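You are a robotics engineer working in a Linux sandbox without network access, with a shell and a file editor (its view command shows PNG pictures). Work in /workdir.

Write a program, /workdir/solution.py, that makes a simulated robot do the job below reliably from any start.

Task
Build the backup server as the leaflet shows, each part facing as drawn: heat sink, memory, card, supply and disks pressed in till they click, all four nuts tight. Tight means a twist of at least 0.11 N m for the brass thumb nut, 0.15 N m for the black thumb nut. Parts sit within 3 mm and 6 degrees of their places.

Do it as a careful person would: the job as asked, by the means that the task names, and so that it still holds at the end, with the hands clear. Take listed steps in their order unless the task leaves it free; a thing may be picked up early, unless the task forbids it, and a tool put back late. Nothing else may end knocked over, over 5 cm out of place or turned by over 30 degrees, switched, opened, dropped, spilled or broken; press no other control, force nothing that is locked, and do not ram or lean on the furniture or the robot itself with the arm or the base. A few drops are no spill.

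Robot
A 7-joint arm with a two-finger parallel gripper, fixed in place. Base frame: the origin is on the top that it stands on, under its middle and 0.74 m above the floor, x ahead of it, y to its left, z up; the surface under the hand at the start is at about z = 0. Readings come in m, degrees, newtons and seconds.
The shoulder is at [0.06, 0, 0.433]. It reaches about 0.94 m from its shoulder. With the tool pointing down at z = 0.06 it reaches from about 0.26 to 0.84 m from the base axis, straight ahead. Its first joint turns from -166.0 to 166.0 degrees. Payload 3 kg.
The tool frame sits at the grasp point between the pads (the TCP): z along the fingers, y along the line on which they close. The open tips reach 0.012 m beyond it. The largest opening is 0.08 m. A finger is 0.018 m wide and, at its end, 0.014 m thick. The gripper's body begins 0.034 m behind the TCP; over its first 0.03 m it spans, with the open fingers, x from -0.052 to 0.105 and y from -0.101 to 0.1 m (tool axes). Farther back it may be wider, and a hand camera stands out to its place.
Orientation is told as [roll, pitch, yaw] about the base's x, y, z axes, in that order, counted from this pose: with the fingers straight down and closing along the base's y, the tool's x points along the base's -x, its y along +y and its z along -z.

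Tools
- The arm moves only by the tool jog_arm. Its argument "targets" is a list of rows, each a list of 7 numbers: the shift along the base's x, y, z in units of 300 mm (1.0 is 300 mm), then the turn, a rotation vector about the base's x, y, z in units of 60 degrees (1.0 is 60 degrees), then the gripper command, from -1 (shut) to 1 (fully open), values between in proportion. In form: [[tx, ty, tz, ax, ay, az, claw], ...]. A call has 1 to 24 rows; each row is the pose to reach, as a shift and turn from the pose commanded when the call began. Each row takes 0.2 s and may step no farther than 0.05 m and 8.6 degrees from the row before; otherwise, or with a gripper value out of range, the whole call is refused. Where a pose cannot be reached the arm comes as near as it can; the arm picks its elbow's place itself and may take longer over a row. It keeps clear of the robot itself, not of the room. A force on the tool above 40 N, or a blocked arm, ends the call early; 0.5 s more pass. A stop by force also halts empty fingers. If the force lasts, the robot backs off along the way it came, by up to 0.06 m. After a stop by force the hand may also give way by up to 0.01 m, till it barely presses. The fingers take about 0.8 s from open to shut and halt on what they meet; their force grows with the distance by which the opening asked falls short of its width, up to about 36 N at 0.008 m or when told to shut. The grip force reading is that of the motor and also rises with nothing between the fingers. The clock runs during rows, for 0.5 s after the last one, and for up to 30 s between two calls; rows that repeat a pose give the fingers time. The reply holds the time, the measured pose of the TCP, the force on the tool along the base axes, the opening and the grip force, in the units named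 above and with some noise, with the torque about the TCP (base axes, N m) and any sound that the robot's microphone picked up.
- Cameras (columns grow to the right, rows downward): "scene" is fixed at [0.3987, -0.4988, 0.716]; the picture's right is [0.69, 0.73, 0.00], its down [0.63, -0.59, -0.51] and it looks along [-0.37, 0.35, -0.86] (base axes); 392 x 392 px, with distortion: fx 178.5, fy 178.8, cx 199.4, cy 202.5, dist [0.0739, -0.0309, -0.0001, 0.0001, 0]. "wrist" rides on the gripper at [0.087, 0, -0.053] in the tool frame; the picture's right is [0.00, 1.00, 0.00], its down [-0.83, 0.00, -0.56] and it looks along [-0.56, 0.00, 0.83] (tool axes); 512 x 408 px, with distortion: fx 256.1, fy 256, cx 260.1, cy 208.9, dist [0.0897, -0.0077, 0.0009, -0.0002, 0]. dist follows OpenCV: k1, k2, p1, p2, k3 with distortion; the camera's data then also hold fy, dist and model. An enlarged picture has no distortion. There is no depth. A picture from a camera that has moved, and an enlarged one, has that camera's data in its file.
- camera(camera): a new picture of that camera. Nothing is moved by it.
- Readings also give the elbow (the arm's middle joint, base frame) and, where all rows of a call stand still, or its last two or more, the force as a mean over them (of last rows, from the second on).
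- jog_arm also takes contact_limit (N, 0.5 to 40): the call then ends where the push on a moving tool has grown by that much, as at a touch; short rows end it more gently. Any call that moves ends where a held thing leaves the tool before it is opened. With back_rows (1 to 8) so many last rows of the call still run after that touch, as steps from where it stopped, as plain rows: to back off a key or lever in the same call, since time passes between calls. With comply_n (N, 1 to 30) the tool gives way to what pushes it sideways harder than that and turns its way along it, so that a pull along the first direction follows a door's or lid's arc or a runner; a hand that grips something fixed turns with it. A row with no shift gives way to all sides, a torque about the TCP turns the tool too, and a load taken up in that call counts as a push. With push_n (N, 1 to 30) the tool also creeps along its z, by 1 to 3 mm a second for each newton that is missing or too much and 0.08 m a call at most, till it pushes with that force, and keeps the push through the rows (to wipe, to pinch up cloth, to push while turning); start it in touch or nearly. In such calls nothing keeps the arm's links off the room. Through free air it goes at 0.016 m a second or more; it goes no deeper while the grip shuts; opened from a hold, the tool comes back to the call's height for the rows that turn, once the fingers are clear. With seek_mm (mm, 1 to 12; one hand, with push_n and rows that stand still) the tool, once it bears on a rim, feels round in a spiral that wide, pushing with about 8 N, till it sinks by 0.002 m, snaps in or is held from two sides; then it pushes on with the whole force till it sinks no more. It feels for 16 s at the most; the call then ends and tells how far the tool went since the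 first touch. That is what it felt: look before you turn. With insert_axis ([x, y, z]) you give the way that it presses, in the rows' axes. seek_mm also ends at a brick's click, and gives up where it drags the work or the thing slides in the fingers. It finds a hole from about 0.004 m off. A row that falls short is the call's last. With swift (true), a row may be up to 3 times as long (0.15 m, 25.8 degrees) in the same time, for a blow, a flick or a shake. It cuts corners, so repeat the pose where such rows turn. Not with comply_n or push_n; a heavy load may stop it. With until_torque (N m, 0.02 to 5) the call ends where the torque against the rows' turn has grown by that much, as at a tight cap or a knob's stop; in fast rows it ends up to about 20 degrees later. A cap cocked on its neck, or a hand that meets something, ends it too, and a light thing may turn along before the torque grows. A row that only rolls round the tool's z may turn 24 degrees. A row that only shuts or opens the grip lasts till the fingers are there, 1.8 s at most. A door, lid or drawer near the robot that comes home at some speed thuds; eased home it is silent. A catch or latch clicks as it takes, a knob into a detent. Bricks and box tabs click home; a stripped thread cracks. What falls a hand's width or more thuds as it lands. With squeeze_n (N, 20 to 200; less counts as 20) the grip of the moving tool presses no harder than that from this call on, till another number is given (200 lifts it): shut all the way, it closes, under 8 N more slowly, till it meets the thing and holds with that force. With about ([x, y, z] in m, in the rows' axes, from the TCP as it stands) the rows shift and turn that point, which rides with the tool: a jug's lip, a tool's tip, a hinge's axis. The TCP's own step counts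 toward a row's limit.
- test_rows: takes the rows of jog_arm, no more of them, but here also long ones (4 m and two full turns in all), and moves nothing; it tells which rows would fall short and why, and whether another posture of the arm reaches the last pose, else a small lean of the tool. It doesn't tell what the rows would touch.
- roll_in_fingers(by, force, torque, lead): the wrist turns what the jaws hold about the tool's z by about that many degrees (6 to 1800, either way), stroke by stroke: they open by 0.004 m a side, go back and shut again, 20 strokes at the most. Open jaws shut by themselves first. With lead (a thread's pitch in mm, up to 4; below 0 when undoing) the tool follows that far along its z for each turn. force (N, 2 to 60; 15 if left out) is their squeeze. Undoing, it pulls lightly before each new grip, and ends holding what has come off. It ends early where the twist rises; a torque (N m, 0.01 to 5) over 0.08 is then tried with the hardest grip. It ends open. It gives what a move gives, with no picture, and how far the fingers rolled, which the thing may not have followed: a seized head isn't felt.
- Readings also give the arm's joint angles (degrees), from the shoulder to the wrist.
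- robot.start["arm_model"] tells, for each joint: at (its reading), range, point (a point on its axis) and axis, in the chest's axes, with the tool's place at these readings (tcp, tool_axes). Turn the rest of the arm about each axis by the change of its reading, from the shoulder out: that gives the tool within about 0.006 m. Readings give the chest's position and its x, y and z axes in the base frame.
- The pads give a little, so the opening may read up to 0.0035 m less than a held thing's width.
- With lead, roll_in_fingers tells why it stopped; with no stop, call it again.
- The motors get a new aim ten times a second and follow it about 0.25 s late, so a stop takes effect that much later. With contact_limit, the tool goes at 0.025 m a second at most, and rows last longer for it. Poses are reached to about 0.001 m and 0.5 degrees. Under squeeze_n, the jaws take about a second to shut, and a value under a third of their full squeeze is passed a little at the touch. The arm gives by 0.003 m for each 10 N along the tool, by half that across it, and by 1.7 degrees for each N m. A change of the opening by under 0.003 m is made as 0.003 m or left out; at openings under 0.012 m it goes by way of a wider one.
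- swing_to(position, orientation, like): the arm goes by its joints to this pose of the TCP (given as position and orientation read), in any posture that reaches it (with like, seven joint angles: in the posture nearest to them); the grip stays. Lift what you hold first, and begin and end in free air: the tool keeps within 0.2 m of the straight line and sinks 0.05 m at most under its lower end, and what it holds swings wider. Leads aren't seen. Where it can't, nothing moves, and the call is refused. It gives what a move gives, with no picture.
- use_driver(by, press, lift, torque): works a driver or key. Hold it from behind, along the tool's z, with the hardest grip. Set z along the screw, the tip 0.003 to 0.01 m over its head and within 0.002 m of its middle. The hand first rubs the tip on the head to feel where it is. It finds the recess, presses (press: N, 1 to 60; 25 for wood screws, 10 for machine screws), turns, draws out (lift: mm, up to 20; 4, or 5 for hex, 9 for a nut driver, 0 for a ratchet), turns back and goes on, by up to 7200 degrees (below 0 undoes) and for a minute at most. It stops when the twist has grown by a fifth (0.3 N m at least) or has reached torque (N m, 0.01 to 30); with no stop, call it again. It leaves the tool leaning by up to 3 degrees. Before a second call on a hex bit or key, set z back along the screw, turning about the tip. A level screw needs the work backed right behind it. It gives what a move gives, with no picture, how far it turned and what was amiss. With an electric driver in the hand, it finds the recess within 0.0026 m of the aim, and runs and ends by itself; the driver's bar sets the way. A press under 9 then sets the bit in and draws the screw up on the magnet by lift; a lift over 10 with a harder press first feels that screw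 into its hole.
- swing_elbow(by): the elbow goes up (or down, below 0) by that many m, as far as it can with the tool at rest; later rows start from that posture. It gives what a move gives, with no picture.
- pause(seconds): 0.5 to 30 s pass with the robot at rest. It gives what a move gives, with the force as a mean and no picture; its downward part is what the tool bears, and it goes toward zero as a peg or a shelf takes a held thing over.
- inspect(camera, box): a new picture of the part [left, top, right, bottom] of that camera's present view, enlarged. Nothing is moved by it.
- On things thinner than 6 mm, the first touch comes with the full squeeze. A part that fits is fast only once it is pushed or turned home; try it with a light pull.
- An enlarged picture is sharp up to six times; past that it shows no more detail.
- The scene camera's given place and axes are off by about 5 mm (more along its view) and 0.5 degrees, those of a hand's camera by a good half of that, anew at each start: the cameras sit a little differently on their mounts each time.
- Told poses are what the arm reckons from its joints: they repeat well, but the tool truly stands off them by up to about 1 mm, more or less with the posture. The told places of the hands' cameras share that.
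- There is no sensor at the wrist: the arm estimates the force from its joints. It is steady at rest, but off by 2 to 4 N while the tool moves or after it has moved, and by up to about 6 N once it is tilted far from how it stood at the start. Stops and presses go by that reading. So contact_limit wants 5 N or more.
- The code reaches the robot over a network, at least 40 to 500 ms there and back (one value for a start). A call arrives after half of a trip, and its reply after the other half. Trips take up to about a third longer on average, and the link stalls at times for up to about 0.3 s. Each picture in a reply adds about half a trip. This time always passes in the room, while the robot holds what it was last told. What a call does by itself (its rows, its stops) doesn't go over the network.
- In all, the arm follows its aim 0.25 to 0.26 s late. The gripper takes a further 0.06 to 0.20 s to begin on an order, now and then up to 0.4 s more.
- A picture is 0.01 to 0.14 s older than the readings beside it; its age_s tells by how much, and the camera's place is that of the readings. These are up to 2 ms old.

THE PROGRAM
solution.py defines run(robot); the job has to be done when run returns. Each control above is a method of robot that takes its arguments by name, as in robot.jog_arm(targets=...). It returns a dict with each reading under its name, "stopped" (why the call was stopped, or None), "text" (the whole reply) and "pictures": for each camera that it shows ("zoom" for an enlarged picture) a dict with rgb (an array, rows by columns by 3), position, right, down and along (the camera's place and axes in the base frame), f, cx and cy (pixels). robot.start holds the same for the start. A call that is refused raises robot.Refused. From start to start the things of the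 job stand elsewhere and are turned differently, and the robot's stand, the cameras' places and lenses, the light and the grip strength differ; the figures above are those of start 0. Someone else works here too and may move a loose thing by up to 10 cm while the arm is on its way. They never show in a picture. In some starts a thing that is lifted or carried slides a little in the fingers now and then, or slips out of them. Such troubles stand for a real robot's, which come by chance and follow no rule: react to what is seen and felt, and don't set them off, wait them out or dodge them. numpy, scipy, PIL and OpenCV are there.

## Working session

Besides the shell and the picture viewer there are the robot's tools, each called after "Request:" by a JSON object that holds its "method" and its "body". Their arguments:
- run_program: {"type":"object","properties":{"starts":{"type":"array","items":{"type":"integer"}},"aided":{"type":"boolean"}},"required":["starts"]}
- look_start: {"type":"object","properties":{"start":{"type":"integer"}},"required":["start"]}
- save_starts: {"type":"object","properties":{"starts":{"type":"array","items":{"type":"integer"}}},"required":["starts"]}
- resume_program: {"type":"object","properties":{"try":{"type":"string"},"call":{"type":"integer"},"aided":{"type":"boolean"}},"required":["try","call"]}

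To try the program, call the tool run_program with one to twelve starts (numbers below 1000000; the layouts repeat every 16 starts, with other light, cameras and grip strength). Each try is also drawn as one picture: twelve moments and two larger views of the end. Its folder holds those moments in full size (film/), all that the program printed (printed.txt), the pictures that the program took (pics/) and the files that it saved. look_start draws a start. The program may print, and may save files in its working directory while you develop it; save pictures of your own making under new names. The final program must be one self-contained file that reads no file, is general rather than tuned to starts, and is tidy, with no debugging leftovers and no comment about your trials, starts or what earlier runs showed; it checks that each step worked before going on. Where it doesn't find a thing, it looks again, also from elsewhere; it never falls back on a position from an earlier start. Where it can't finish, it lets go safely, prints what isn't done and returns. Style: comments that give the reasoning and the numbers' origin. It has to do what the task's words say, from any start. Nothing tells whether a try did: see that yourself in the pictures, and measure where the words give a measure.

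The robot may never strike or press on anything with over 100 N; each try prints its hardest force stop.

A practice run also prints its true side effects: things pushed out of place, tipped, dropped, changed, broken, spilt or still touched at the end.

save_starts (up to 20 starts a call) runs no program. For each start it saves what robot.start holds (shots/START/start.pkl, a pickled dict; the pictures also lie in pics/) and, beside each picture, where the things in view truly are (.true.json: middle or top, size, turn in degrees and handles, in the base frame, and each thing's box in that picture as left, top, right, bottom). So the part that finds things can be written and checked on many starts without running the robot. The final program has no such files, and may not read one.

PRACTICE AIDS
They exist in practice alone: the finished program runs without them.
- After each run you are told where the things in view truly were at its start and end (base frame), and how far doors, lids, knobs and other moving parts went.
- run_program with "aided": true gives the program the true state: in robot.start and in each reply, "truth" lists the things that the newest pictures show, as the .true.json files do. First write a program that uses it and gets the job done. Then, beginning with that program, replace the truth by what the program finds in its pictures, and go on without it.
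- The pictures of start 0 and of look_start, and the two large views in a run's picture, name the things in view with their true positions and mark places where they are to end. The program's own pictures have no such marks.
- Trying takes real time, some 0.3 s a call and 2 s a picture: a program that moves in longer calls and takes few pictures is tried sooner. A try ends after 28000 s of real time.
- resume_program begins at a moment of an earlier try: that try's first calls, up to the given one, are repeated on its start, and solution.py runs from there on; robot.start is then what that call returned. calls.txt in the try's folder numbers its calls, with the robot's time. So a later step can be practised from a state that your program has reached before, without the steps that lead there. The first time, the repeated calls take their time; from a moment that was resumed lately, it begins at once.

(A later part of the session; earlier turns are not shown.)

```bash
cd /workdir; cat src/10_geometry.py src/20_arm.py
```

```text
import contextlib
import itertools
import math
import re

import cv2
import numpy as np
from scipy.optimize import least_squares
from scipy.spatial.transform import Rotation

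# Lengths are in metres and angles in degrees; part drawings are in millimetres.
MM = 0.001
X, Y, Z = np.eye(3)
SIDES = (1, -1)


class Trouble(Exception):
    """A step did not work out; the caller may try again."""


class Hindered(Trouble):
    """The arm could not work in the pose that was chosen; another pose may do."""


def rot(axis, degrees):
    """Rotation matrices about x, y or z (axis 0, 1 or 2) for any array of angles."""
    angle = np.radians(np.asarray(degrees, float))
    i, j = (axis + 1) % 3, (axis + 2) % 3
    R = np.zeros(angle.shape + (3, 3))
    R[..., axis, axis] = 1
    R[..., i, i] = R[..., j, j] = np.cos(angle)
    R[..., j, i] = np.sin(angle)
    R[..., i, j] = -np.sin(angle)
    return R


def turn_by(rotation_vector):
    return Rotation.from_rotvec(rotation_vector, degrees=True).as_matrix()


def turn_between(first, second):
    """The rotation vector, in the outer frame, that takes one orientation to another."""
    return Rotation.from_matrix(second @ first.T).as_rotvec(degrees=True)


def wrap(degrees, period=360):
    return (degrees + period / 2) % period - period / 2


def norm(v):
    return np.linalg.norm(v, axis=-1)


def unit(v):
    return v / np.maximum(norm(v), 1e-12)[..., None]


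class Pose:
    """A rigid placement; `@` chains poses or places points."""

    def __init__(self, t=(0, 0, 0), R=np.eye(3)):
        self.t, self.R = np.array(t, float), np.array(R, float)

    def __matmul__(self, other):
        if isinstance(other, Pose):
            return Pose(self.t + self.R @ other.t, self.R @ other.R)
        return np.asarray(other) @ self.R.T + self.t

    @property
    def inv(self):
        return Pose(-self.R.T @ self.t, self.R.T)

    @property
    def yaw(self):
        return math.degrees(math.atan2(self.R[1, 0], self.R[0, 0]))

    @property
    def tilt(self):
        return math.degrees(math.acos(np.clip(self.R[2, 2], -1, 1)))

    def squared(self):
        """The same pose rid of rounding errors, which otherwise grow with each correction."""
        return Pose(self.t, Rotation.from_matrix(self.R).as_matrix())

    def shifted(self, by):
        return Pose(self.t + by, self.R)

    def towards(self, other, share):
        return Pose(self.t + share * (other.t - self.t), turn_by(share * turn_between(self.R, other.R)) @ self.R)


def at(x, y, z, yaw=0):
    """A pose given in millimetres."""
    return Pose(np.array([x, y, z]) * MM, rot(2, yaw))


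class Boxes:
    """Oriented boxes: centres, axes (as columns) and half sizes."""

    def __init__(self, centres, axes, halves):
        self.centres, self.axes, self.halves = centres, axes, halves

    @staticmethod
    def of(spans):
        """From rows of (x0, x1, y0, y1, z0, z1) in millimetres."""
        spans = np.array(spans, float).reshape(-1, 3, 2) * MM
        return Boxes(spans.mean(2), np.tile(np.eye(3), (len(spans), 1, 1)), abs(spans[..., 1] - spans[..., 0]) / 2)

    @staticmethod
    def join(sets):
        sets = list(sets) + [Boxes.of([])]
        return Boxes(*(np.concatenate([getattr(s, name) for s in sets]) for name in ("centres", "axes", "halves")))

    def placed(self, pose):
        return Boxes(pose @ self.centres, pose.R @ self.axes, self.halves)

    def gaps(self, origins, turns, others, far=0.04):
        """For each placement of these boxes, a lower bound (at most `far`) on their distance to the others."""
        centres = origins[:, None] + np.einsum("nij,mj->nmi", turns, self.centres)
        local = np.einsum("kji,nmkj->nmki", others.axes, centres[:, :, None] - others.centres, optimize=True)
        rough = norm(np.maximum(abs(local) - others.halves, 0)) - norm(self.halves)[:, None]
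        n, m, k = np.nonzero(rough < far)
        # Separating-axis test in the frame of the other box: six face normals and nine edge pairs.
        mine = others.axes[k].transpose(0, 2, 1) @ turns[n] @ self.axes[m]
        edges = mine.transpose(0, 2, 1)
        crossed = np.cross(np.eye(3)[None, :, None], edges[:, None]).reshape(-1, 9, 3)
        crossed = np.where(norm(crossed)[..., None] > 1e-3, unit(crossed), X)
        normals = np.concatenate([np.broadcast_to(np.eye(3), edges.shape), edges, crossed], 1)
        apart = (abs(normals @ local[n, m, k][..., None]) - abs(normals) @ others.halves[k][..., None]
                 - abs(normals @ mine) @ self.halves[m][..., None])
        result = np.full(len(origins), far)
        np.minimum.at(result, n, apart[..., 0].max(1))
        return result


# ---------------------------------------------------------------------------------------------------------------------
# The arm: kinematics, clearance and motion
# ---------------------------------------------------------------------------------------------------------------------

# Link offsets and joint ranges as robot.start["arm_model"] gives them, reduced to the all-zero posture.
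SHOULDER = np.array([0.06, 0, 0.433])
UPPER_ARM = np.array([0.0825, 0, 0.316])
FOREARM = np.array([-0.0825, 0, 0.384])
WRIST_TO_TCP = np.array([-0.088, 0, 0.207])
JOINT_RANGE = np.array([[-164, 164], [-99, 99], [-164, 164], [6, 174], [-164, 164], [-33, 179], [-209, 119]], float)
DOWN = np.diag([-1.0, 1, -1])  # the tool's axes at orientation [0, 0, 0]
FULL_OPENING = 0.08
OUT_OF_REACH = "out of reach"

# Outlines, from the data sheet and pictures of the robot. Tool frame: palm (two steps), box on its back, camera,
# camera strut and flange; then the handle and the cable plug.
HAND = Boxes.of([(-21, 21, -102, 102, -55, -34), (-29, 29, -103, 103, -100, -55), (-53, -20, -19, 19, -73, -34),
                 (74, 111, -15, 15, -80, -46), (25, 80, -6, 6, -97, -65), (-45, 45, -45, 45, -160, -100)])
FITTINGS = Boxes.of([(0, 75, -80, 0, -138, -102), (-35, 0, 0, 112, -118, -78)])
WRIST = Boxes.of([(-135, 50, -60, 60, -55, 55)])  # in the frame after joint 6
LOWER_FOREARM = Boxes.of([(-55, 55, -125, 125, -200, 55)])  # in the frame after joint 5
# The mounting plate overhangs the table; on it stand the foot and the column, here as balls (x, y, z, radius).
# The sizes include the berth that the arm itself gives them, as test_rows tells it.
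PLATE = Boxes.of([(-300, 145, -130, 215, 64, 101)])
COLUMN = np.r_[[(45, 62, 163, 46), (66, 27, 166, 72), (71, 6, 165, 87), (66, 19, 127, 72), (66, 8, 185, 81)],
               np.linspace((60, 0, 240, 68), (60, 0, 500, 78), 11)] * MM
# With the elbow folded, the wrist comes close to the shoulder's housing. Balls after joint 1, joint 5 and joint 6:
HOUSING = np.array([(0, y, 0, 56) for y in (-74, -37, 0, 37, 74)] + [(0, 0, -z, 57) for z in range(40, 201, 40)]) * MM
FOREARM_BALLS = np.array([(0, 85, 0, 46), (0, 45, 0, 48), (0, 85, -60, 40), (0, 75, -120, 35), (0, 30, -200, 55)]) * MM
WRIST_BALLS = np.array([(0, 0, 0, 52), (-44, 0, 0, 48), (-88, 0, -40, 46), (-88, 0, 0, 46), (-88, 0, 60, 45)]) * MM
LINK_MARGIN = 0.016  # the arm stops when these come about this close
SWING_MARGIN = 0.028  # swing_to keeps this much farther off them than jog_arm does


def fingers(opening):
    """Pad and two steps of the slanted shank of each finger, in the tool frame."""
    half = opening / MM / 2
    steps = [(9, 0, 14, -9, 12), (9.5, 6, 22, -22, -9), (10.5, 14, 27, -34, -22)]
    return Boxes.of([(-x, x, side * (half + y0), side * (half + y1), z0, z1)
                     for side in (1, -1) for x, y0, y1, z0, z1 in steps])


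def tool_turn(yaw, lean=0):
    """Tool axes for a yaw, leaning about the closing line; a positive lean raises the camera."""
    return rot(2, yaw) @ rot(1, lean) @ DOWN


def forward(q):
    """TCP, tool axes, wrist centre and the axes after joints 5 and 6, for an array of postures."""
    upper = rot(2, q[..., 0]) @ rot(1, q[..., 1]) @ rot(2, q[..., 2])
    fore = upper @ rot(1, q[..., 3])
    wrist = SHOULDER + upper @ UPPER_ARM + fore @ FOREARM
    fifth = fore @ rot(2, q[..., 4])
    sixth = fifth @ rot(1, q[..., 5])
    return wrist + sixth @ WRIST_TO_TCP, sixth @ rot(2, q[..., 6]), wrist, fifth, sixth


def postures(pose, step=3.0):
    """All postures that reach a pose: joint 7 is swept, the rest follows in closed form."""
    q7 = np.arange(*JOINT_RANGE[6], step)
    sixth = pose.R @ rot(2, -q7)
    to_shoulder = SHOULDER - pose.t + sixth @ WRIST_TO_TCP
    a, b = norm(UPPER_ARM), norm(FOREARM)
    found = []
    with np.errstate(invalid="ignore"):
        q4 = np.degrees(np.arccos((norm(to_shoulder) ** 2 - a * a - b * b) / (2 * a * b))
                        + math.atan2(UPPER_ARM[0], UPPER_ARM[2]) - math.atan2(FOREARM[0], FOREARM[2]))
        from_fore = -(FOREARM + rot(1, -q4) @ UPPER_ARM)
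        from_sixth = np.einsum("nji,nj->ni", sixth, to_shoulder)
        spread = np.arccos(from_fore[:, 2] / np.hypot(from_sixth[:, 0], from_sixth[:, 2]))
        for wrist_side in (1, -1):
            q6 = wrap(np.degrees(wrist_side * spread - np.arctan2(from_sixth[:, 0], from_sixth[:, 2])))
            v = np.einsum("nij,nj->ni", rot(1, q6), from_sixth)
            q5 = wrap(np.degrees(np.arctan2(from_fore[:, 1], from_fore[:, 0]) - np.arctan2(v[:, 1], v[:, 0])))
            upper = sixth @ rot(1, -q6) @ rot(2, -q5) @ rot(1, -q4)
            for s in (1, -1):
                q1, q2, q3 = np.degrees([np.arctan2(s * upper[:, 1, 2], s * upper[:, 0, 2]),
                                         s * np.arccos(np.clip(upper[:, 2, 2], -1, 1)),
                                         np.arctan2(s * upper[:, 2, 1], -s * upper[:, 2, 0])])
                found.append(np.stack([q1, q2, q3, q4, q5, q6, q7], 1))
        found = np.concatenate(found)
        return found[joint_room(found) > 0.5]


def joint_room(q):
    return np.minimum(q - JOINT_RANGE[:, 0], JOINT_RANGE[:, 1] - q).min(-1)


def body_gaps(boxes, origins, turns):
    """Distance of tool-frame boxes from the robot's own plate and column."""
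    gaps = boxes.gaps(origins, turns, PLATE)
    local = np.einsum("nji,nkj->nki", turns, COLUMN[:, :3] - origins[:, None])
    local = np.einsum("mji,nkmj->nkmi", boxes.axes, local[:, :, None] - boxes.centres, optimize=True)
    return np.minimum(gaps, (norm(np.maximum(abs(local) - boxes.halves, 0)) - COLUMN[:, 3:]).min((1, 2)))


def shoulder_gaps(q):
    """Distance of the forearm and the wrist from the shoulder's housing, for an array of postures."""
    _, _, wrist, fifth, sixth = forward(q)
    balls = np.concatenate([fifth @ FOREARM_BALLS[:, :3].T, sixth @ WRIST_BALLS[:, :3].T], 2) + (wrist - SHOULDER)[..., None]
    apart = norm((rot(2, -q[:, 0]) @ balls).transpose(0, 2, 1)[:, :, None] - HOUSING[:, :3])
    return (apart - np.r_[FOREARM_BALLS, WRIST_BALLS][:, 3:] - HOUSING[:, 3]).min((1, 2))


def leeway(q):
    """How far (degrees) postures are from the joints' ends, or from the shoulder's housing at 3 mm a degree."""
    return np.minimum(joint_room(q), (shoulder_gaps(q) - LINK_MARGIN) / 0.003) if len(q) else np.zeros(0)


def stack(poses):
    return np.array([p.t for p in poses]), np.array([p.R for p in poses])


def line(first, last, spacing=0.01):
    count = 2 + int(max(norm(last.t - first.t) / spacing, norm(turn_between(first.R, last.R)) / 7))
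    return [first.towards(last, share) for share in np.linspace(0, 1, count)]


class Clearance:
    """How much room the arm has among given obstacles, with a given opening and load (tool frame)."""

    def __init__(self, obstacles, opening, load=None):
        self.obstacles, self.opening = obstacles, opening
        self.hand = Boxes.join([HAND, fingers(opening)] + ([] if load is None else [load]))
        self.moving = Boxes.join([self.hand, FITTINGS])

    def gaps(self, origins, turns):
        """For each pose of the tool, its distance from the things and from the robot's own body."""
        return self.moving.gaps(origins, turns, self.obstacles), body_gaps(self.hand, origins, turns)

    def to_things(self, poses):
        return self.moving.gaps(*stack(poses), self.obstacles).min()

    def to_body(self, poses):
        return body_gaps(self.hand, *stack(poses)).min()

    def are_open(self, things, body):
        """Whether a swing can begin or end at such distances."""
        return (things > 0.028) & (body > SWING_MARGIN + 0.004)

    def of_links(self, q):
        _, _, wrist, fifth, sixth = forward(q)
        return np.minimum.reduce([WRIST.gaps(wrist, sixth, self.obstacles), body_gaps(WRIST, wrist, sixth) + 0.01,
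                                  LOWER_FOREARM.gaps(wrist, fifth, self.obstacles), shoulder_gaps(q) - LINK_MARGIN])

    def of_postures(self, q):
        things, body = self.gaps(*forward(q)[:2])
        return np.minimum.reduce([things, self.of_links(q), 4 * (body - SWING_MARGIN) + 0.01])

    def joint_room(self, poses):
        """How far (degrees) the joints stay from their ends along these poses, in the best posture that is clear."""
        choices, room = posture_choices(poses, np.zeros(7))
        return room[self.of_links(choices) > 0.012].max(initial=0) if len(choices) else 0

    def ways_out(self, poses):
        """Ways from the first pose to open air, shortest first: straight up, then level, outwards or sideways."""
        tool = poses[0]
        headings = rot(2, [0, 45, -45, 90, -90]) @ unit((tool.t - SHOULDER) * [1, 1, 0])
        shifts = np.arange(0, 0.23, 0.01)[:, None, None, None] * Z + headings[:, None] * np.arange(0, 0.12, 0.01)[:, None]
        origins = tool.t + shifts.reshape(-1, 3)
        things, body = np.reshape(self.gaps(origins, np.tile(tool.R, (len(origins), 1, 1))), (2, *shifts.shape[:3]))
        clear = ((np.minimum.accumulate(body[:, :1, :1]) > min(body[0, 0, 0], 0) - 0.002) & self.are_open(things, body)
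                 & (np.minimum.accumulate(things, 2) > 0.011) & (np.minimum.accumulate(body, 2) > 0))
        shifts = sorted(shifts[clear], key=lambda shift: shift[2] + 1.3 * norm(shift[:2]) - 0.2 * shift @ headings[0])
        while shifts:
            way = [tool.shifted(shifts[0] * Z), tool.shifted(shifts[0])]
            if self.joint_room(way[::-1] + poses) > 2:
                yield way
            shifts = [shift for shift in shifts if norm(shift - shifts[0]) > 0.018]


def posture_choices(poses, near):
    """Postures for the first pose, best first, from which the following poses can be reached in the same manner."""
    start = postures(poses[0])
    room = leeway(start)
    for pose in poses[1:]:
        later = postures(pose)
        if not len(start) or not len(later):
            return start[:0], room[:0]
        # Joints 1 and 3 trade off freely while the upper arm is upright, so the wrist and elbow tell the manner.
        change = abs(start[:, None, 3:] - later[None, :, 3:]).max(2)
        change = np.maximum(change, abs(start[:, None, :3] - later[None, :, :3]).max(2) / 3)
        room = np.minimum(room, np.where(change < 35, leeway(later)[None] - change / 20, -1).max(1))
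    cost = (-12 * np.minimum(room, 12) + 0.25 * abs(start - near).max(1) + 2 * np.maximum(abs(start[:, 1]) - 50, 0)
            + 0.3 * abs(start[:, 2]))
    order = np.argsort(cost)
    order = order[room[order] > 0]
    return start[order], room[order]


def joint_line(first, last, spacing=2.5):
    return np.linspace(first, last, 2 + int(abs(last - first).max() / spacing))


def plan_path(start, goal, clearance, random):
    """Corner postures of a clear path in joint space, or None. Wide berths are tried first."""
    ends = np.array([start, goal])
    end_tcp, end_turns = forward(ends)[:2]
    end_gaps = clearance.of_postures(ends)
    if end_gaps.min() < 0.002:
        return None
    least_down = min(0.7, -end_turns[:, 2, 2].max() - 0.1)  # the tool stays within 45 degrees of pointing down

    def clear(q, berth):
        tcp, turns = forward(q)[:2]
        # An end may itself lie closer to something; the berth asked for grows with the distance from it.
        wanted = np.clip((end_gaps - 0.002 + 0.15 * norm(tcp[:, None] - end_tcp)).min(1), 0.002, berth)
        return (-turns[:, 2, 2]).min() > least_down and (clearance.of_postures(q) >= wanted).all()

    def free(a, b, berth):
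        q = joint_line(a, b)
        return clear(q[::4], berth) and clear(q, berth)

    def sample():
        q = start + (goal - start) * random.uniform(-0.1, 1.1)
        q += random.normal(0, 1, 7) * [15, 12, 15, 10, 20, 15, 25] * random.uniform(0.3, 2) - [0, 8, 0, 4, 0, 0, 0]
        return np.clip(q, JOINT_RANGE[:, 0] + 3, JOINT_RANGE[:, 1] - 3)

    for berth, rounds in ((0.03, 120), (0.018, 250), (0.010, 400)):
        if free(start, goal, berth):
            return [goal]
        trees = [[start]], [[goal]]  # each entry is the path from that end to a node
        for _ in range(rounds):
            q = sample()
            if not clear(q[None], berth):
                continue
            links = []
            for tree in trees:
                nearest = sorted(tree, key=lambda path: norm(path[-1] - q) + 10 * len(path))[:2]
                links.append(next((path for path in nearest if free(path[-1], q, berth)), None))
                if links[-1]:
                    tree.append(links[-1] + [q])
            if all(links):
                path, corners = links[0] + [q] + links[1][::-1], []
                while len(path) > 1:
                    skip = next(i for i in range(len(path) - 1, 0, -1) if i == 1 or free(path[0], path[i], berth))
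                    path = path[skip:]
                    corners.append(path[0])
                return corners
    return None


def routes(first, last):
    """Ways for the tool round the robot from one pose to another: ever higher and wider, and turning either way."""
    offsets = [pose.t - SHOULDER for pose in (first, last)]
    bearings, radii = np.array([(math.degrees(math.atan2(v[1], v[0])), norm(v[:2])) for v in offsets]).T
    short = wrap(Pose(R=last.R @ first.R.T).yaw)
    for lift, bulge in sorted(itertools.product((0, 0.03, 0.07, 0.12), (0, 0.04, 0.09)), key=sum):
        level = max(first.t[2], last.t[2]) + lift
        for turn in (short, short - math.copysign(360, short)):
            lean = turn_between(first.R, rot(2, -turn) @ last.R)
            yield turn, [Pose(SHOULDER * X + level * Z + rot(2, np.interp(s, (0, 1), bearings)) @ X
                              * (np.interp(s, (0, 1), radii) + bulge * math.sin(math.pi * s)),
                              rot(2, s * turn) @ turn_by(s * lean) @ first.R) for s in np.linspace(0, 1, 9)] + [last]


def through(corners, spacing):
    """Poses along the straight lines between corners, less the first."""
    return [pose for a, b in zip(corners, corners[1:]) for pose in line(a, b, spacing)[1:]]


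class Arm:
    """The robot's controls, with the commanded pose kept track of."""

    def __init__(self, robot):
        self.robot = robot
        self.random = np.random.default_rng(0)
        self.opening = FULL_OPENING  # as commanded
        self.heard = ""
        self.has_lost_load = False
        self.note(robot.start)
        self.aim = self.pose

    def note(self, reply):
        self.reply = reply
        self.pose = Pose(reply["position"], Rotation.from_euler("xyz", reply["orientation"], degrees=True).as_matrix() @ DOWN)
        self.q = np.array(reply["joint angles"])
        self.width = reply["width"]
        self.force = np.array(reply.get("mean force", reply["ft_force"]))
        self.heard += "".join(re.findall("heard:.*", reply["text"]))
        if "left the tool" in (reply.get("stopped") or ""):
            self.aim, self.has_lost_load = self.pose, True
            raise Trouble("the part slipped out of the fingers")
        return reply

    @property
    def has_clicked(self):
        """A catch takes with a snap and comes undone with a pop."""
        return self.heard.rfind("snap") > self.heard.rfind("pop")

    def rows(self, poses, openings=None):
        return [[*map(float, (p.t - self.aim.t) / 0.3), *map(float, turn_between(self.aim.R, p.R) / 60),
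                 float(2 * opening / FULL_OPENING - 1)] for p, opening in zip(poses, openings or itertools.repeat(self.opening))]

    def run_rows(self, poses, openings=None, **options):
        """One jog_arm call through these poses; returns why it stopped early, or None."""
        reply = self.robot.jog_arm(targets=self.rows(poses, openings), **options)
        self.opening = openings[-1] if openings else self.opening
        self.note(reply)
        stopped = reply["stopped"] or (OUT_OF_REACH if OUT_OF_REACH in reply["text"] else None)
        self.aim = self.pose if stopped or "push_n" in options else poses[-1]
        return stopped

    def follow(self, corners, step=0.02, **options):
        """Goes along straight lines; returns why it stopped early, or None."""
        poses = through([self.aim] + list(corners), step) + [corners[-1]]
        for first in range(0, len(poses), 24):
            stopped = self.run_rows(poses[first:first + 24], **options)
            if stopped:
                return stopped
        return None

    def shift(self, by, **options):
        return self.follow([self.aim.shifted(by)], **options)

    def go(self, *corners, step=0.02):
        """Moves through free air, where any stop is trouble."""
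        stopped = self.follow(corners, step)
        if stopped:
            raise Hindered("the arm stopped on its way: " + stopped)

    def settle(self, goal, point=0 * Z):
        """Goes to a nearby pose, with a point of the tool's frame right on its place.

        The joints stick and slip, so the arm stops up to 1 mm off its aim; but its readings tell by how much.
        """
        aim = goal
        for gain in (0.7, 0.5, 0.5, 0.4, 0.4, 0.4):
            self.go(aim, step=0.008)
            miss = goal @ point - self.pose @ point
            LOG("    settle", miss / MM, turn_between(self.pose.R, goal.R))
            if norm(miss[:2]) < 0.55 * MM and abs(miss[2]) < 1 * MM:
                break
            aim = aim.shifted(gain * miss)

    def can_follow(self, corners):
        return "fall short" not in self.robot.test_rows(targets=self.rows(corners))["text"]

    def can_reach(self, pose, opening):
        """Whether, by the arm's own reckoning, some posture reaches this pose clear of the robot itself."""
        text = self.robot.test_rows(targets=self.rows([pose], [opening]))["text"]
        return "fall short" not in text or "another posture" in text

    def set_opening(self, opening):
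        self.opening = opening
        # Letting go of a part that has latched can jolt the arm into a stop, which also halts the fingers.
        if self.run_rows([self.aim] * 2) and opening:
            self.run_rows([self.aim] * 2)

    def swing(self, goal_q):
        """Follows the straight line in joint space, in stretches short enough for swing_to to take them directly."""
        q, stretch = joint_line(self.q, goal_q)[1:], 12
        while len(q):
            end = q[:stretch][-1]
            tcp, turn = forward(end)[:2]
            orientation = Rotation.from_matrix(turn @ DOWN).as_euler("xyz", degrees=True)
            try:
                reply = self.note(self.robot.swing_to(position=tcp.tolist(), orientation=orientation.tolist(), like=end.tolist()))
            except self.robot.Refused:
                if stretch == 1:
                    return False
                stretch //= 2
                continue
            self.aim = self.pose if reply["stopped"] else Pose(tcp, turn)
            if reply["stopped"]:
                raise Hindered("the arm stopped on its way: " + reply["stopped"])
            q = q[stretch:]
        return True

    def is_well_placed(self, poses, clearance):
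        """Whether the present posture, carried on through these poses, keeps the links off things and off each other."""
        q = self.q[None]
        for options in map(postures, poses):
            if not len(options):
                return False
            q = options[np.argmin(abs(options - q) @ [0.3, 0.3, 0.3, 0.3, 1, 0.3, 1])][None]
            if shoulder_gaps(q)[0] < min(0.04, shoulder_gaps(options).max() - 0.015):
                return False
        return clearance.of_links(q)[0] > 0.008 and joint_room(self.q) > 0.5

    def rise(self, clearance):
        """Gets the hand into open air, or at least up as far as it goes."""
        if clearance.are_open(*clearance.gaps(*stack([self.aim])))[0]:
            return
        for way in itertools.islice(clearance.ways_out([self.aim]), 15):
            if self.can_follow(way) and not self.follow(way):
                return
        self.shift(0.04 * Z, step=0.01)

    def travel(self, poses, clearance):
        """Goes to the first pose through free air, in a posture that can go on through the others, if it can."""
        self.rise(clearance)
        berth = np.clip(clearance.to_things([self.aim, poses[0]]) - 0.002, 0.003, 0.025)
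        failed = []
        for turn, route in routes(self.aim, poses[0]):
            way = through([self.aim] + route, 0.02)
            if failed.count(turn) < 3 and clearance.to_things(way) > berth and clearance.to_body(way) > 0.008:
                if self.can_follow(route + poses[1:]):
                    stopped = self.follow(route, 0.04)
                    if stopped not in (None, OUT_OF_REACH):
                        raise Hindered("the arm stopped on its way: " + stopped)
                    if not stopped and self.is_well_placed(poses, clearance) and self.can_follow(poses):
                        return True
                    break
                failed.append(turn)
        # The arm does not get there in its present manner, so it changes its posture on the way.
        LOG("swing", self.q.round(), len(failed))
        choices = posture_choices(poses, self.q)[0]
        if len(choices):
            choices = choices[clearance.of_links(choices) > 0.012]
        for _ in range(4):
            if not len(choices):
                break
            goal = choices[0]
            choices = choices[abs(choices - goal)[:, 4:].max(1) > 12]
            corners = plan_path(self.q, goal, clearance, self.random)
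            if corners and all(self.swing(corner) for corner in corners) and self.can_follow(poses):
                return True
        return False
```

```bash
cd /workdir; cat src/30_vision.py
```

```text
# ---------------------------------------------------------------------------------------------------------------------
# Seeing: shapes, pictures, and fitting the one to the other
# ---------------------------------------------------------------------------------------------------------------------

def block(x, y, z, colour=None, is_round=False):
    """A solid in millimetres. Each of x, y, z is a (low, high) pair, or a size about zero."""
    spans = np.array([s if isinstance(s, tuple) else (-s / 2, s / 2) for s in (x, y, z)], float) * MM
    return spans.mean(1), abs(spans[:, 1] - spans[:, 0]) / 2, is_round, colour


def about(middle, size):
    return middle - size / 2, middle + size / 2


def rod(x, y, diameter, z, colour=None):
    return block(about(x, diameter), about(y, diameter), z, colour, True)


def loop(corners):
    """The closed chain of line segments through these points."""
    corners = np.asarray(corners, float)
    return np.stack([corners, np.roll(corners, -1, 0)], 1)


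def ring(centre, diameter, axis=2, sides=40, phase=0):
    """A circle or regular polygon drawn on a face, in millimetres."""
    spoke = np.eye(3)[(axis + 1) % 3] * diameter / 2
    return loop((np.array(centre) + rot(axis, phase + np.arange(sides) * 360 / sides) @ spoke) * MM)


def frame(x, y, z):
    """A rectangle drawn on a level face, in millimetres."""
    centre, half = block(x, y, (z, z))[:2]
    return loop(centre + half * [[1, 1, 0], [-1, 1, 0], [-1, -1, 0], [1, -1, 0]])


class Shape:
    """Blocks and upright rods, with lines drawn on them."""

    CORNERS = np.array(list(itertools.product((-1, 1), repeat=3)))
    EDGES = np.array([(a, b) for a, b in itertools.combinations(CORNERS, 2) if abs(a - b).sum() == 2])

    def __init__(self, solids, lines=()):
        self.centres, self.halves, self.is_round = (np.array([s[i] for s in solids]) for i in range(3))
        self.colours = [s[3] for s in solids]
        lines = list(lines)
        for centre, half, is_round, colour in solids:
            if colour and is_round:
                lines += [ring((centre + end * half * Z) / MM, 2 * half[0] / MM) for end in (-1, 1)]
            elif colour:  # a solid without a colour only hides what is behind it
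                lines.append(centre + half * self.EDGES)
        self.lines = np.concatenate(lines + [np.zeros((0, 2, 3))])
        self.low, self.high = (self.centres - self.halves).min(0), (self.centres + self.halves).max(0)
        self.middle, self.radius = (self.low + self.high) / 2, norm(self.high - self.low) / 2
        self.corners = self.middle + (self.high - self.low) / 2 * self.CORNERS

    def extent(self, direction):
        """How far the shape reaches against and along a direction."""
        square, round_ = self.halves @ abs(direction), self.halves[:, ::2] @ [norm(direction[:2]), abs(direction[2])]
        reach = np.where(self.is_round, round_, square)
        return (self.centres @ direction - reach).min(), (self.centres @ direction + reach).max()

    def outline(self, eye):
        """All line segments, with the flanks of the rods as seen from this point."""
        seen = self.is_round & np.array([bool(c) for c in self.colours])
        centres, halves = self.centres[seen], self.halves[seen]
        away = (eye - centres) * [1, 1, 0]
        spread = np.degrees(np.arccos(np.minimum(halves[:, 0] / np.maximum(norm(away), 1e-6), 1)))
        flanks = [centres + np.einsum("nij,nj->ni", rot(2, side * spread), unit(away)) * halves[:, :1]
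                  for side in (1, -1)]
        return np.concatenate([self.lines] + [np.stack([f - halves * Z, f + halves * Z], 1) for f in flanks])

    def hides(self, eye, points, grown=-0.00015):
        """Which points lie behind a solid, seen from the eye (both in this shape's frame)."""
        halves = np.maximum(self.halves + grown, 0)
        start, way = eye - self.centres, (points - eye)[:, None] + 1e-12
        first, second = (-halves - start) / way, (halves - start) / way
        enter, leave = np.minimum(first, second), np.maximum(first, second)
        a, b = (way[..., :2] ** 2).sum(2), (way[..., :2] * start[:, :2]).sum(2)
        chord = np.sqrt(np.maximum(b * b - a * ((start[:, :2] ** 2).sum(1) - halves[:, 0] ** 2), 0))
        enter = np.maximum(enter.max(2), np.where(self.is_round, (-b - chord) / a, 0))
        leave = np.minimum(leave.min(2), np.where(self.is_round, (-b + chord) / a, 1))
        return (enter < np.minimum(leave, 1)).any(1)


def spaced(lines, spacing):
    """Evenly spaced places along line segments: the segment's index and the share of its length."""
    lengths = norm(lines[:, 1] - lines[:, 0]) + 1e-9
    ends = np.cumsum(lengths)
    places = np.arange(spacing / 2, ends[-1], spacing)
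    index = np.searchsorted(ends, places)
    return index, 1 - (ends[index] - places) / lengths[index]


def along(lines, index, share):
    way = lines[index, 1] - lines[index, 0]
    return lines[index, 0] + share[:, None] * way, unit(way)


# Hue (degrees), saturation and brightness of each material, as seen against the table's own grey in varied light.
ANY_HUE, DIRECTIONS = (-180, 180), 8
COLOURS = {"brass": ((34, 50), (0.4, 1), (0.3, 9)), "yellow": ((44, 54), (0.4, 1), (0.5, 9)),
           "orange": ((14, 27), (0.55, 1), (0.4, 9)), "copper": ((12, 30), (0.5, 1), (0.15, 9)),
           "red": ((-14, 5), (0.35, 1), (0.2, 9)), "green": ((130, 180), (0.25, 1), (0.1, 1)),
           "blue": ((219, 232), (0.5, 1), (0.35, 9)), "black": (ANY_HUE, (0, 0.3), (0, 0.5)),
           "graphite": (ANY_HUE, (0, 0.3), (0, 0.72)), "dark": (ANY_HUE, (0, 0.2), (0, 0.45)), "grey": (ANY_HUE, (0, 0.17), (0.15, 1.2)),
           "steel": (ANY_HUE, (0, 0.2), (0.2, 9)), "pale": (ANY_HUE, (0, 0.18), (0.65, 9)), "tin": (ANY_HUE, (0, 0.24), (0.4, 9)),
           "mat": ((203, 219), (0.25, 0.65), (0.3, 1.3)), "ground": (ANY_HUE, (0, 0.15), (0.5, 9))}
LAYERS = {colour: DIRECTIONS + i for i, colour in enumerate(COLOURS)}


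def within(values, limits, softness):
    return np.clip(1 + np.minimum(values - limits[0], limits[1] - values) / softness, 0, 1)


def table_grey(views):
    """The table fills most of the brighter, colourless part of the pictures."""
    pixels = np.concatenate([view.rgb[::6, ::6].reshape(-1, 3) for view in views]).astype(float)
    light = pixels.mean(1)
    tint = pixels.std(1) / (light + 5)
    bright = light >= np.median(light)
    return np.median(pixels[bright & (tint <= np.percentile(tint[bright], 70))], 0)


class View:
    """A picture without distortion. `screens` lists (shape, pose) pairs that may stand in front of things."""

    def __init__(self, picture, mount, screens=(), white=None):
        axes = Rotation.from_matrix(np.array([picture[name] for name in ("right", "down", "along")]).T).as_matrix()
        self.told = Pose(picture["position"], axes)
        self.camera = self.told @ mount
        self.f, self.centre = picture["f"], np.array([picture["cx"], picture["cy"]]) - 0.2
        self.rgb = picture["rgb"]
        self.size = np.array(self.rgb.shape[1::-1])
        self.screens, self.white, self.maps = list(screens), white, {}
        # The power lifts the edges between the many dark faces. The tensor sums squared slopes over the colours.
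        tone = cv2.GaussianBlur(((self.rgb.astype(np.float32) + 8) / 263) ** 0.6, (0, 0), 0.7)
        du, dv = (cv2.Scharr(tone, -1, *order) / 32 for order in ((1, 0), (0, 1)))
        self.tensor = np.stack([(du * du).sum(2), (du * dv).sum(2), (dv * dv).sum(2)], 2)
        grain = np.sqrt(np.percentile(self.tensor[..., 0] + self.tensor[..., 2], 30))
        self.faint = 0.004 + 2 * grain  # an edge of this slope counts half

    def project(self, points):
        local = (points - self.camera.t) @ self.camera.R
        return local[..., :2] / np.maximum(local[..., 2:], 0.01) * self.f + self.centre

    def shows(self, pixels, margin=3):
        return ((pixels >= margin) & (pixels <= self.size - 1 - margin)).all(-1)

    def slope(self, tensor, normals):
        """The picture's slope across an edge with this normal, less what runs the other way."""
        u, v = normals[..., 0], normals[..., 1]
        across = tensor[..., 0] * u * u + 2 * tensor[..., 1] * u * v + tensor[..., 2] * v * v
        return np.sqrt(np.maximum(across - 4 * (tensor[..., 0] + tensor[..., 2] - across), 0))

    def strength(self, slope):
        return slope ** 2 / (slope ** 2 + self.faint ** 2)

    def clues(self, cell):
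        """Maps of how much each edge direction and each plain colour shows within about a cell (pixels) of a place."""
        if not self.maps:
            angles = np.arange(DIRECTIONS) * np.pi / DIRECTIONS
            edges = [self.strength(self.slope(self.tensor, np.array([-np.sin(a), np.cos(a)], np.float32)) / 2)
                     for a in angles]
            plain = 1 - 0.5 * self.strength(np.sqrt(self.tensor[..., 0] + self.tensor[..., 2]) / 3)
            balanced = cv2.GaussianBlur(((self.rgb + 4.0) / (self.white + 4)).astype(np.float32), (0, 0), 0.7)
            hue, saturation, brightness = cv2.split(cv2.cvtColor(balanced, cv2.COLOR_RGB2HSV))
            colours = [plain * within(wrap(hue - sum(h) / 2) + sum(h) / 2, h, 6) * within(saturation, s, 0.12)
                       * within(brightness, b, 0.15) for h, s, b in COLOURS.values()]
            colours[-1] = np.maximum(*colours[-2:])  # a mat is ground too
            self.maps[1] = (np.stack(edges + colours, 2) * 255).astype(np.uint8)
        cell = int(round(1.4 ** round(math.log(max(cell, 1), 1.4))))  # few sizes, so that the maps can be kept
        if cell not in self.maps:
            pooled = cv2.dilate(self.maps[1], np.ones((cell // 2 * 2 + 1,) * 2, np.uint8))
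            self.maps[cell] = np.ascontiguousarray(pooled[::cell // 3 + 1, ::cell // 3 + 1])
        return self.maps[cell], cell // 3 + 1

    def in_sight(self, shape, pose, points):
        """Which points of a placed shape this picture shows."""
        seen = self.shows(self.project(pose @ points))
        seen[seen] = ~shape.hides(pose.inv @ self.camera.t, points[seen])
        for screen, place in self.screens:
            if screen is not shape or norm(place.t - pose.t) > 0.006:
                seen[seen] = ~screen.hides(place.inv @ self.camera.t, (place.inv @ pose) @ points[seen])
        return seen

    def cover(self, shape, pose):
        """The share of a shape's edges that is neither out of the picture nor behind something else."""
        points = along(shape.lines, *spaced(shape.lines, norm(shape.lines[:, 1] - shape.lines[:, 0]).sum() / 300))[0]
        return self.in_sight(shape, pose, points).sum() / max((~shape.hides(pose.inv @ self.camera.t, points)).sum(), 1)

    def edge_samples(self, shape, pose, count):
        """About so many places on the shape's edges that are in sight, as `spaced` gives them, and the lines."""
        lines = shape.outline(pose.inv @ self.camera.t)
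        pixel = norm(pose @ shape.middle - self.camera.t) / self.f
        index, share = spaced(lines, max(3 * pixel, norm(lines[:, 1] - lines[:, 0]).sum() / (8 * count)))
        points, tangents = along(lines, index, share)
        # An edge that points at the camera is too short in the picture to tell anything.
        seen = abs((unit(points - pose.inv @ self.camera.t) * tangents).sum(1)) < 0.96
        seen[seen] = self.in_sight(shape, pose, points[seen])
        chosen = np.flatnonzero(seen)
        chosen = chosen[np.linspace(0, len(chosen) - 1, min(count, len(chosen))).astype(int)]
        return lines, index[chosen], share[chosen]

    def normals(self, points, tangents):
        way = unit(self.project(points + tangents * 1e-4) - self.project(points))
        return np.stack([-way[..., 1], way[..., 0]], -1)

    def nearest_edges(self, pixels, normals, reach):
        """For each half pixel within reach along each normal: the offset and strength of the nearest edge."""
        offsets = np.arange(-2 * reach, 2 * reach + 1) / 2
        probes = (pixels[:, None] + normals[:, None] * offsets[:, None]).astype(np.float32)
        slope = self.slope(cv2.remap(self.tensor, probes, None, cv2.INTER_CUBIC), normals[:, None])
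        before, after = np.roll(slope, 1, 1), np.roll(slope, -1, 1)
        peak = (slope > before) & (slope >= after) & (slope > 0.4 * self.faint)
        peak[:, [0, -1]] = False
        exact = offsets + 0.25 * (after - before) / np.maximum(2 * slope - before - after, 1e-9)
        column = np.arange(len(offsets))
        left = np.maximum.accumulate(np.where(peak, column, -999), 1)
        right = np.minimum.accumulate(np.where(peak, column, 999)[:, ::-1], 1)[:, ::-1]
        nearest = np.clip(np.where(column - left <= right - column, left, right), 0, column[-1])
        return (np.take_along_axis(np.where(peak, exact, 999), nearest, 1),
                np.take_along_axis(self.strength(slope) * peak, nearest, 1))


def nudged(pose, pivot, change):
    """A pose shifted (m) and turned (degrees) along and about the axes of a pivot, which is given in its frame."""
    return pose @ pivot @ Pose(change[:3], turn_by(change[3:])) @ pivot.inv


def fit(shape, guess, views, spread, pivot=None, count=400):
    """The pose near a guess at which a shape's edges lie on the pictures' edges, and the share of them that do.

    `spread` tells how far the guess may be off (one sigma): mm along and degrees about the pivot's axes.
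    """
    spread = np.array(spread, float) * [MM, MM, MM, 1, 1, 1]
    pivot = pivot or Pose(shape.middle)
    random = np.random.default_rng(0)
    change, share = np.zeros(6), 0.0  # in units of the spread
    for scatter, tries, widths in ((1, 600, (4, 3, 2, 1.5, 1)), (0.2, 60, (2, 1.5, 1, 0.8)), (0, 1, (1, 0.8, 0.8))):
        pose = nudged(guess, pivot, change * spread)
        steps = [nudged(guess, pivot, (change + 0.01 * e) * spread) for e in np.eye(6)]
        samples = []
        for view in views:
            points, tangents = along(*view.edge_samples(shape, pose, count // len(views)))
            if len(points):
                pixels, normals = view.project(pose @ points), view.normals(pose @ points, tangents @ pose.R.T)
                rates = np.stack([((view.project(p @ points) - pixels) * normals).sum(1) / 0.01 for p in steps], 1)
                samples.append((view, pixels, normals, rates))
        if sum(len(s[1]) for s in samples) < 12:
            return guess, 0.0
        rates = np.concatenate([s[3] for s in samples])
        reach = int(np.clip(3 * scatter * np.percentile(norm(rates), 80), 0, 70)) + 4
        offset, strength = map(np.concatenate, zip(*(v.nearest_edges(p, n, reach) for v, p, n, _ in samples)))
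        row = np.arange(len(rates))
        products = (rates[:, :, None] * rates[:, None]).reshape(-1, 36)

        def match(moves, width):
            expected = moves @ rates.T
            column = np.clip(np.rint(2 * (expected + reach)).astype(int), 0, 4 * reach)
            found = offset[row, column]
            return found, strength[row, column] * np.exp(-0.5 * ((found - expected) / width) ** 2)

        # Thin walls give many parallel edges to lock on wrongly, so many starts compete and the worse half drops out.
        moves = random.normal(0, 1, (tries, 6)) * scatter * np.linspace(0, 1.5, tries)[:, None] ** 0.5
        trust = 150 / max(len(rates), 60)  # neighbouring samples err together: all count as some 40 at half a pixel
        for width in widths:
            for _ in range(2):
                found, weight = match(moves, width)
                weight = weight * trust / width ** 2
                moves = np.linalg.solve((weight @ products).reshape(-1, 6, 6) + np.eye(6),
                                        ((weight * found) @ rates - change)[..., None])[..., 0]
            shares = match(moves, min(width, 1.5))[1].mean(1)
            order = np.argsort(0.004 * norm(change + moves) ** 2 - shares)[:len(moves) // 2 + 1]
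            moves, share = moves[order], shares[order[0]]
        change = change + moves[0]
    return nudged(guess, pivot, change * spread).squared(), share


def calibrate(shape, guess, views):
    """How the camera truly sits on its mount, and the pose of a shape that stands flat, from views with many yaws."""
    sightings = []
    for view in views:
        own, share = fit(shape, guess, [view], (4, 4, 3, 0.4, 0.4, 0.7), count=600)
        points, tangents = along(*view.edge_samples(shape, own, 150))
        if share > 0.4 and len(points) > 100:
            sightings.append((view, points, view.project(own @ points), view.normals(own @ points, tangents @ own.R.T)))
    if len(sightings) < 3:
        raise Trouble("saw the chassis too seldom to set up the camera")
    # The mount is off by some 3 mm and 0.3 degrees; the shape's height and slant are those of the table.
    spread = np.array([3 * MM] * 3 + [0.4] * 3 + [10 * MM, 10 * MM, 0.02 * MM, 0.01, 0.01, 3])

    def unpack(x):
        x = x * spread
        return Pose(x[:3], turn_by(x[3:6])), nudged(Pose(guess.t * [1, 1, 0], rot(2, guess.yaw)), Pose(), x[6:])

    def misses(x):
        mount, pose = unpack(x)
        result = [x]
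        for view, points, pixels, normals in sightings:
            view.camera = view.told @ mount
            result.append(((view.project(pose @ points) - pixels) * normals).sum(1))
        return np.concatenate(result)

    return unpack(least_squares(misses, np.zeros(12), loss="soft_l1").x)


class Sketch:
    """A shape in one way of resting, boiled down to sample points for a quick search over a wide area.

    There are three groups of samples: edges, faces in the shape's most telling colour, and its other faces together
    with the bare ground around it.
    """

    SECTORS, SLANTS = 12, np.array([0, 20, 38, 55])  # the directions for which it is known what is in sight

    def __init__(self, shape, key_colour, turn):
        self.shape, self.key_layer = shape, LAYERS[key_colour]
        middle = turn @ shape.middle
        self.rest = Pose([-middle[0], -middle[1], -(shape.corners @ turn.T)[:, 2].min()], turn)
        self.middle, half = self.rest @ shape.middle, abs(self.rest @ shape.corners).max(0)
        self.radius = norm(half[:2])
        random = np.random.default_rng(0)
        eyes = [self.rest.inv @ (self.middle + rot(2, 360 * i / self.SECTORS) @ rot(1, slant) @ Z * 0.4)
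                for slant in self.SLANTS for i in range(self.SECTORS)]

        def group(points, extras, weights=1):
            """The points most often in sight, in random order, with their tangents or layers and their sight table."""
            sight = np.array([~shape.hides(eye, points) for eye in eyes])
            often = sight.mean(0)
            chosen = np.argsort(-np.log(random.random(len(points))) / (weights * often ** 2 + 1e-9))[:120]
            chosen = chosen[often[chosen] > 0.05]
            return self.rest @ points[chosen], extras[chosen], sight[:, chosen]

        def on_faces(colour):
            solids = random.choice([i for i, c in enumerate(shape.colours) if c == colour], 250)
            halves = shape.halves[solids]
            areas = np.cumsum(halves.prod(1)[:, None] / halves * (1 + 8 * abs(turn[2])), 1)  # tops are lit best
            axis = (random.random((250, 1)) * areas[:, 2:] > areas).sum(1)
            spot = random.uniform(-0.65, 0.65, (250, 3))
            spot[np.arange(250), axis] = random.choice(SIDES, 250)
            flank = shape.is_round[solids] & (axis < 2)
            spot[flank, :2] = unit(spot[flank, :2])
            return shape.centres[solids] + spot * halves

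        lines = shape.outline(eyes[0])
        points, tangents = along(lines, *spaced(lines, norm(lines[:, 1] - lines[:, 0]).sum() / 500))
        others = sorted(set(shape.colours) - {None, key_colour})
        border = frame(2 * half[0] / MM + 16, 2 * half[1] / MM + 16, 0)
        ground = self.rest.inv @ along(border, random.integers(0, 4, 250), random.random(250))[0]
        layers = np.repeat([LAYERS[colour] for colour in others + ["ground"]], 250)
        self.groups = [group(points, tangents @ turn.T), group(on_faces(key_colour), np.full(250, self.key_layer)),
                       group(np.concatenate([on_faces(colour) for colour in others] + [ground]), layers)]

    def pose(self, place):
        return Pose(place[:3], rot(2, place[3])) @ self.rest

    def promising(self, spots, views):
        """The spots on the table near which some picture shows both an edge and the key colour."""
        wanted = np.zeros(len(spots), bool)
        for view in views:
            middles = np.c_[spots, np.full(len(spots), self.middle[2] * 1.5)]
            pixels = view.project(middles)
            inside = np.flatnonzero(view.shows(pixels, 0))
            maps, stride = view.clues(2 * self.radius * view.f / view.camera.t[2])
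            near = maps[tuple((pixels[inside, ::-1] // stride).astype(int).T)]
            wanted[inside] |= (near[:, self.key_layer] > 110) & (near[:, :DIRECTIONS].max(1) > 128)
        return spots[wanted]

    def rate(self, places, views, tolerance, count):
        """How well the pictures agree at each place (rows of x, y, z, yaw), from 0 to 1."""
        totals, counts = np.zeros((2, 3, len(places)))
        cos, sin = np.cos(np.radians(places[:, 3])), np.sin(np.radians(places[:, 3]))
        terms = np.c_[places[:, :3], cos, sin, np.ones(len(places))].astype(np.float32)
        middles = places[:, :3] + self.middle
        for view in views:
            margin = -0.6 * self.shape.radius * view.f / norm(view.camera.t - middles)[:, None]
            inside = np.flatnonzero(view.shows(view.project(middles), margin))
            if not len(inside):
                continue
            maps, stride = view.clues(tolerance * view.f / np.median(norm(view.camera.t - middles[inside])))

            def in_camera(vectors, are_points, rows):
                """A turn about z and a shift are linear in `terms`, so one product places all samples."""
                basis = [np.tile(axis * are_points, (len(vectors), 1)) for axis in (X, Y, Z)]
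                basis += [vectors * [1, 1, 0], np.cross(Z, vectors), vectors * Z - are_points * view.camera.t]
                return terms[rows] @ (np.array(basis) @ view.camera.R).transpose(2, 0, 1).astype(np.float32)

            for rows in np.array_split(inside, len(inside) * count // 40000 + 1):
                towards = unit(view.camera.t - middles[rows])
                bearing = np.degrees(np.arctan2(towards[:, 1], towards[:, 0])) - places[rows, 3]
                slant = np.searchsorted((self.SLANTS[1:] + self.SLANTS[:-1]) / 2, np.degrees(np.arccos(towards[:, 2])))
                direction = slant * self.SECTORS + np.rint(bearing / 360 * self.SECTORS).astype(int) % self.SECTORS
                for i, (points, extras, sight) in enumerate(self.groups):
                    used = slice(count if i == 0 else count // 2)
                    x, y, z = in_camera(points[used], 1, rows)
                    x, y, layer = x / np.maximum(z, 0.01), y / np.maximum(z, 0.01), extras[used]
                    if i == 0:
                        dx, dy, dz = in_camera(extras[used], 0, rows)
                        angle = np.arctan2(dy - y * dz, dx - x * dz)
                        layer = (angle * (DIRECTIONS / np.pi) + (DIRECTIONS + 0.5)).astype(np.int32) % DIRECTIONS
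                    u, v = ((w * (view.f / stride) + float(c / stride + 1.5)).astype(np.int32) - 1
                            for w, c in zip((x, y), view.centre))
                    seen = (sight[direction, used] & (u >= 0) & (u < maps.shape[1]) & (v >= 0) & (v < maps.shape[0]))
                    values = maps.take((v * maps.shape[1] + u) * maps.shape[2] + layer, mode="clip")
                    totals[i, rows] += (values * seen).sum(1) / 255
                    counts[i, rows] += seen.sum(1)
        # What is hardly in any picture must not score by luck.
        return np.cbrt((totals / (counts + 0.05 * count)).prod(0))

    def search(self, views, spots, heights, period, most):
        """The best distinct places. `spots` gives the (x, y) to try for a grid step; the grid is refined by halves."""
        step = np.clip(self.radius / 8, 0.005, 0.012)
        yaws = np.linspace(0, period, max(round(np.radians(period) * self.radius / step), 1), endpoint=False)
        steps = np.array([step, step, 0, period / len(yaws)])
        ground = self.promising(spots(step), views)
        if not len(ground):
            return []
        levels = np.unique(np.round(np.array(heights) / 0.02) * 0.02 + 0.004)
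        places = np.concatenate([np.c_[ground, np.tile([z, yaw], (len(ground), 1))] for z in levels for yaw in yaws])
        for count, keep in ((12, len(places) // 8 + 3000), (40, 1500)):
            places = places[np.argsort(-self.rate(places, views, 1.6 * step, count))[:keep]]
        places = np.concatenate([places[abs(places[:, 2] - z) < 0.0125] * [1, 1, 0, 1] + [0, 0, z, 0] for z in heights])
        while steps[0] > 0.0016:
            steps = steps / 2
            children = np.unique(np.array(list(itertools.product((-0.5, 0.5), repeat=4))) * steps, axis=0)
            places = (places[:, None] + children).reshape(-1, 4)
            places = places[np.argsort(-self.rate(places, views, 1.5 * steps[0], 50 if steps[0] > 0.0016 else 120))]
            # Only a few of each neighbourhood go on, so that one good find does not crowd out the others.
            cells = np.floor(places / [0.012, 0.012, 1, 30]).astype(int) @ [1, 1000, 0, 1000000]
            order = np.argsort(cells, kind="stable")
            rank = np.arange(len(order)) - np.searchsorted(cells[order], cells[order])
            places = places[np.sort(order[rank < 8])[:500]]
        best = []
        while len(places) and len(best) < most:
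            best.append(places[0])
            turned = abs(wrap(places[:, 3] - places[0, 3], period or 1)) > 25
            places = places[(norm(places[:, :2] - places[0, :2]) > max(0.006, self.radius / 3)) | turned]
        return best
```

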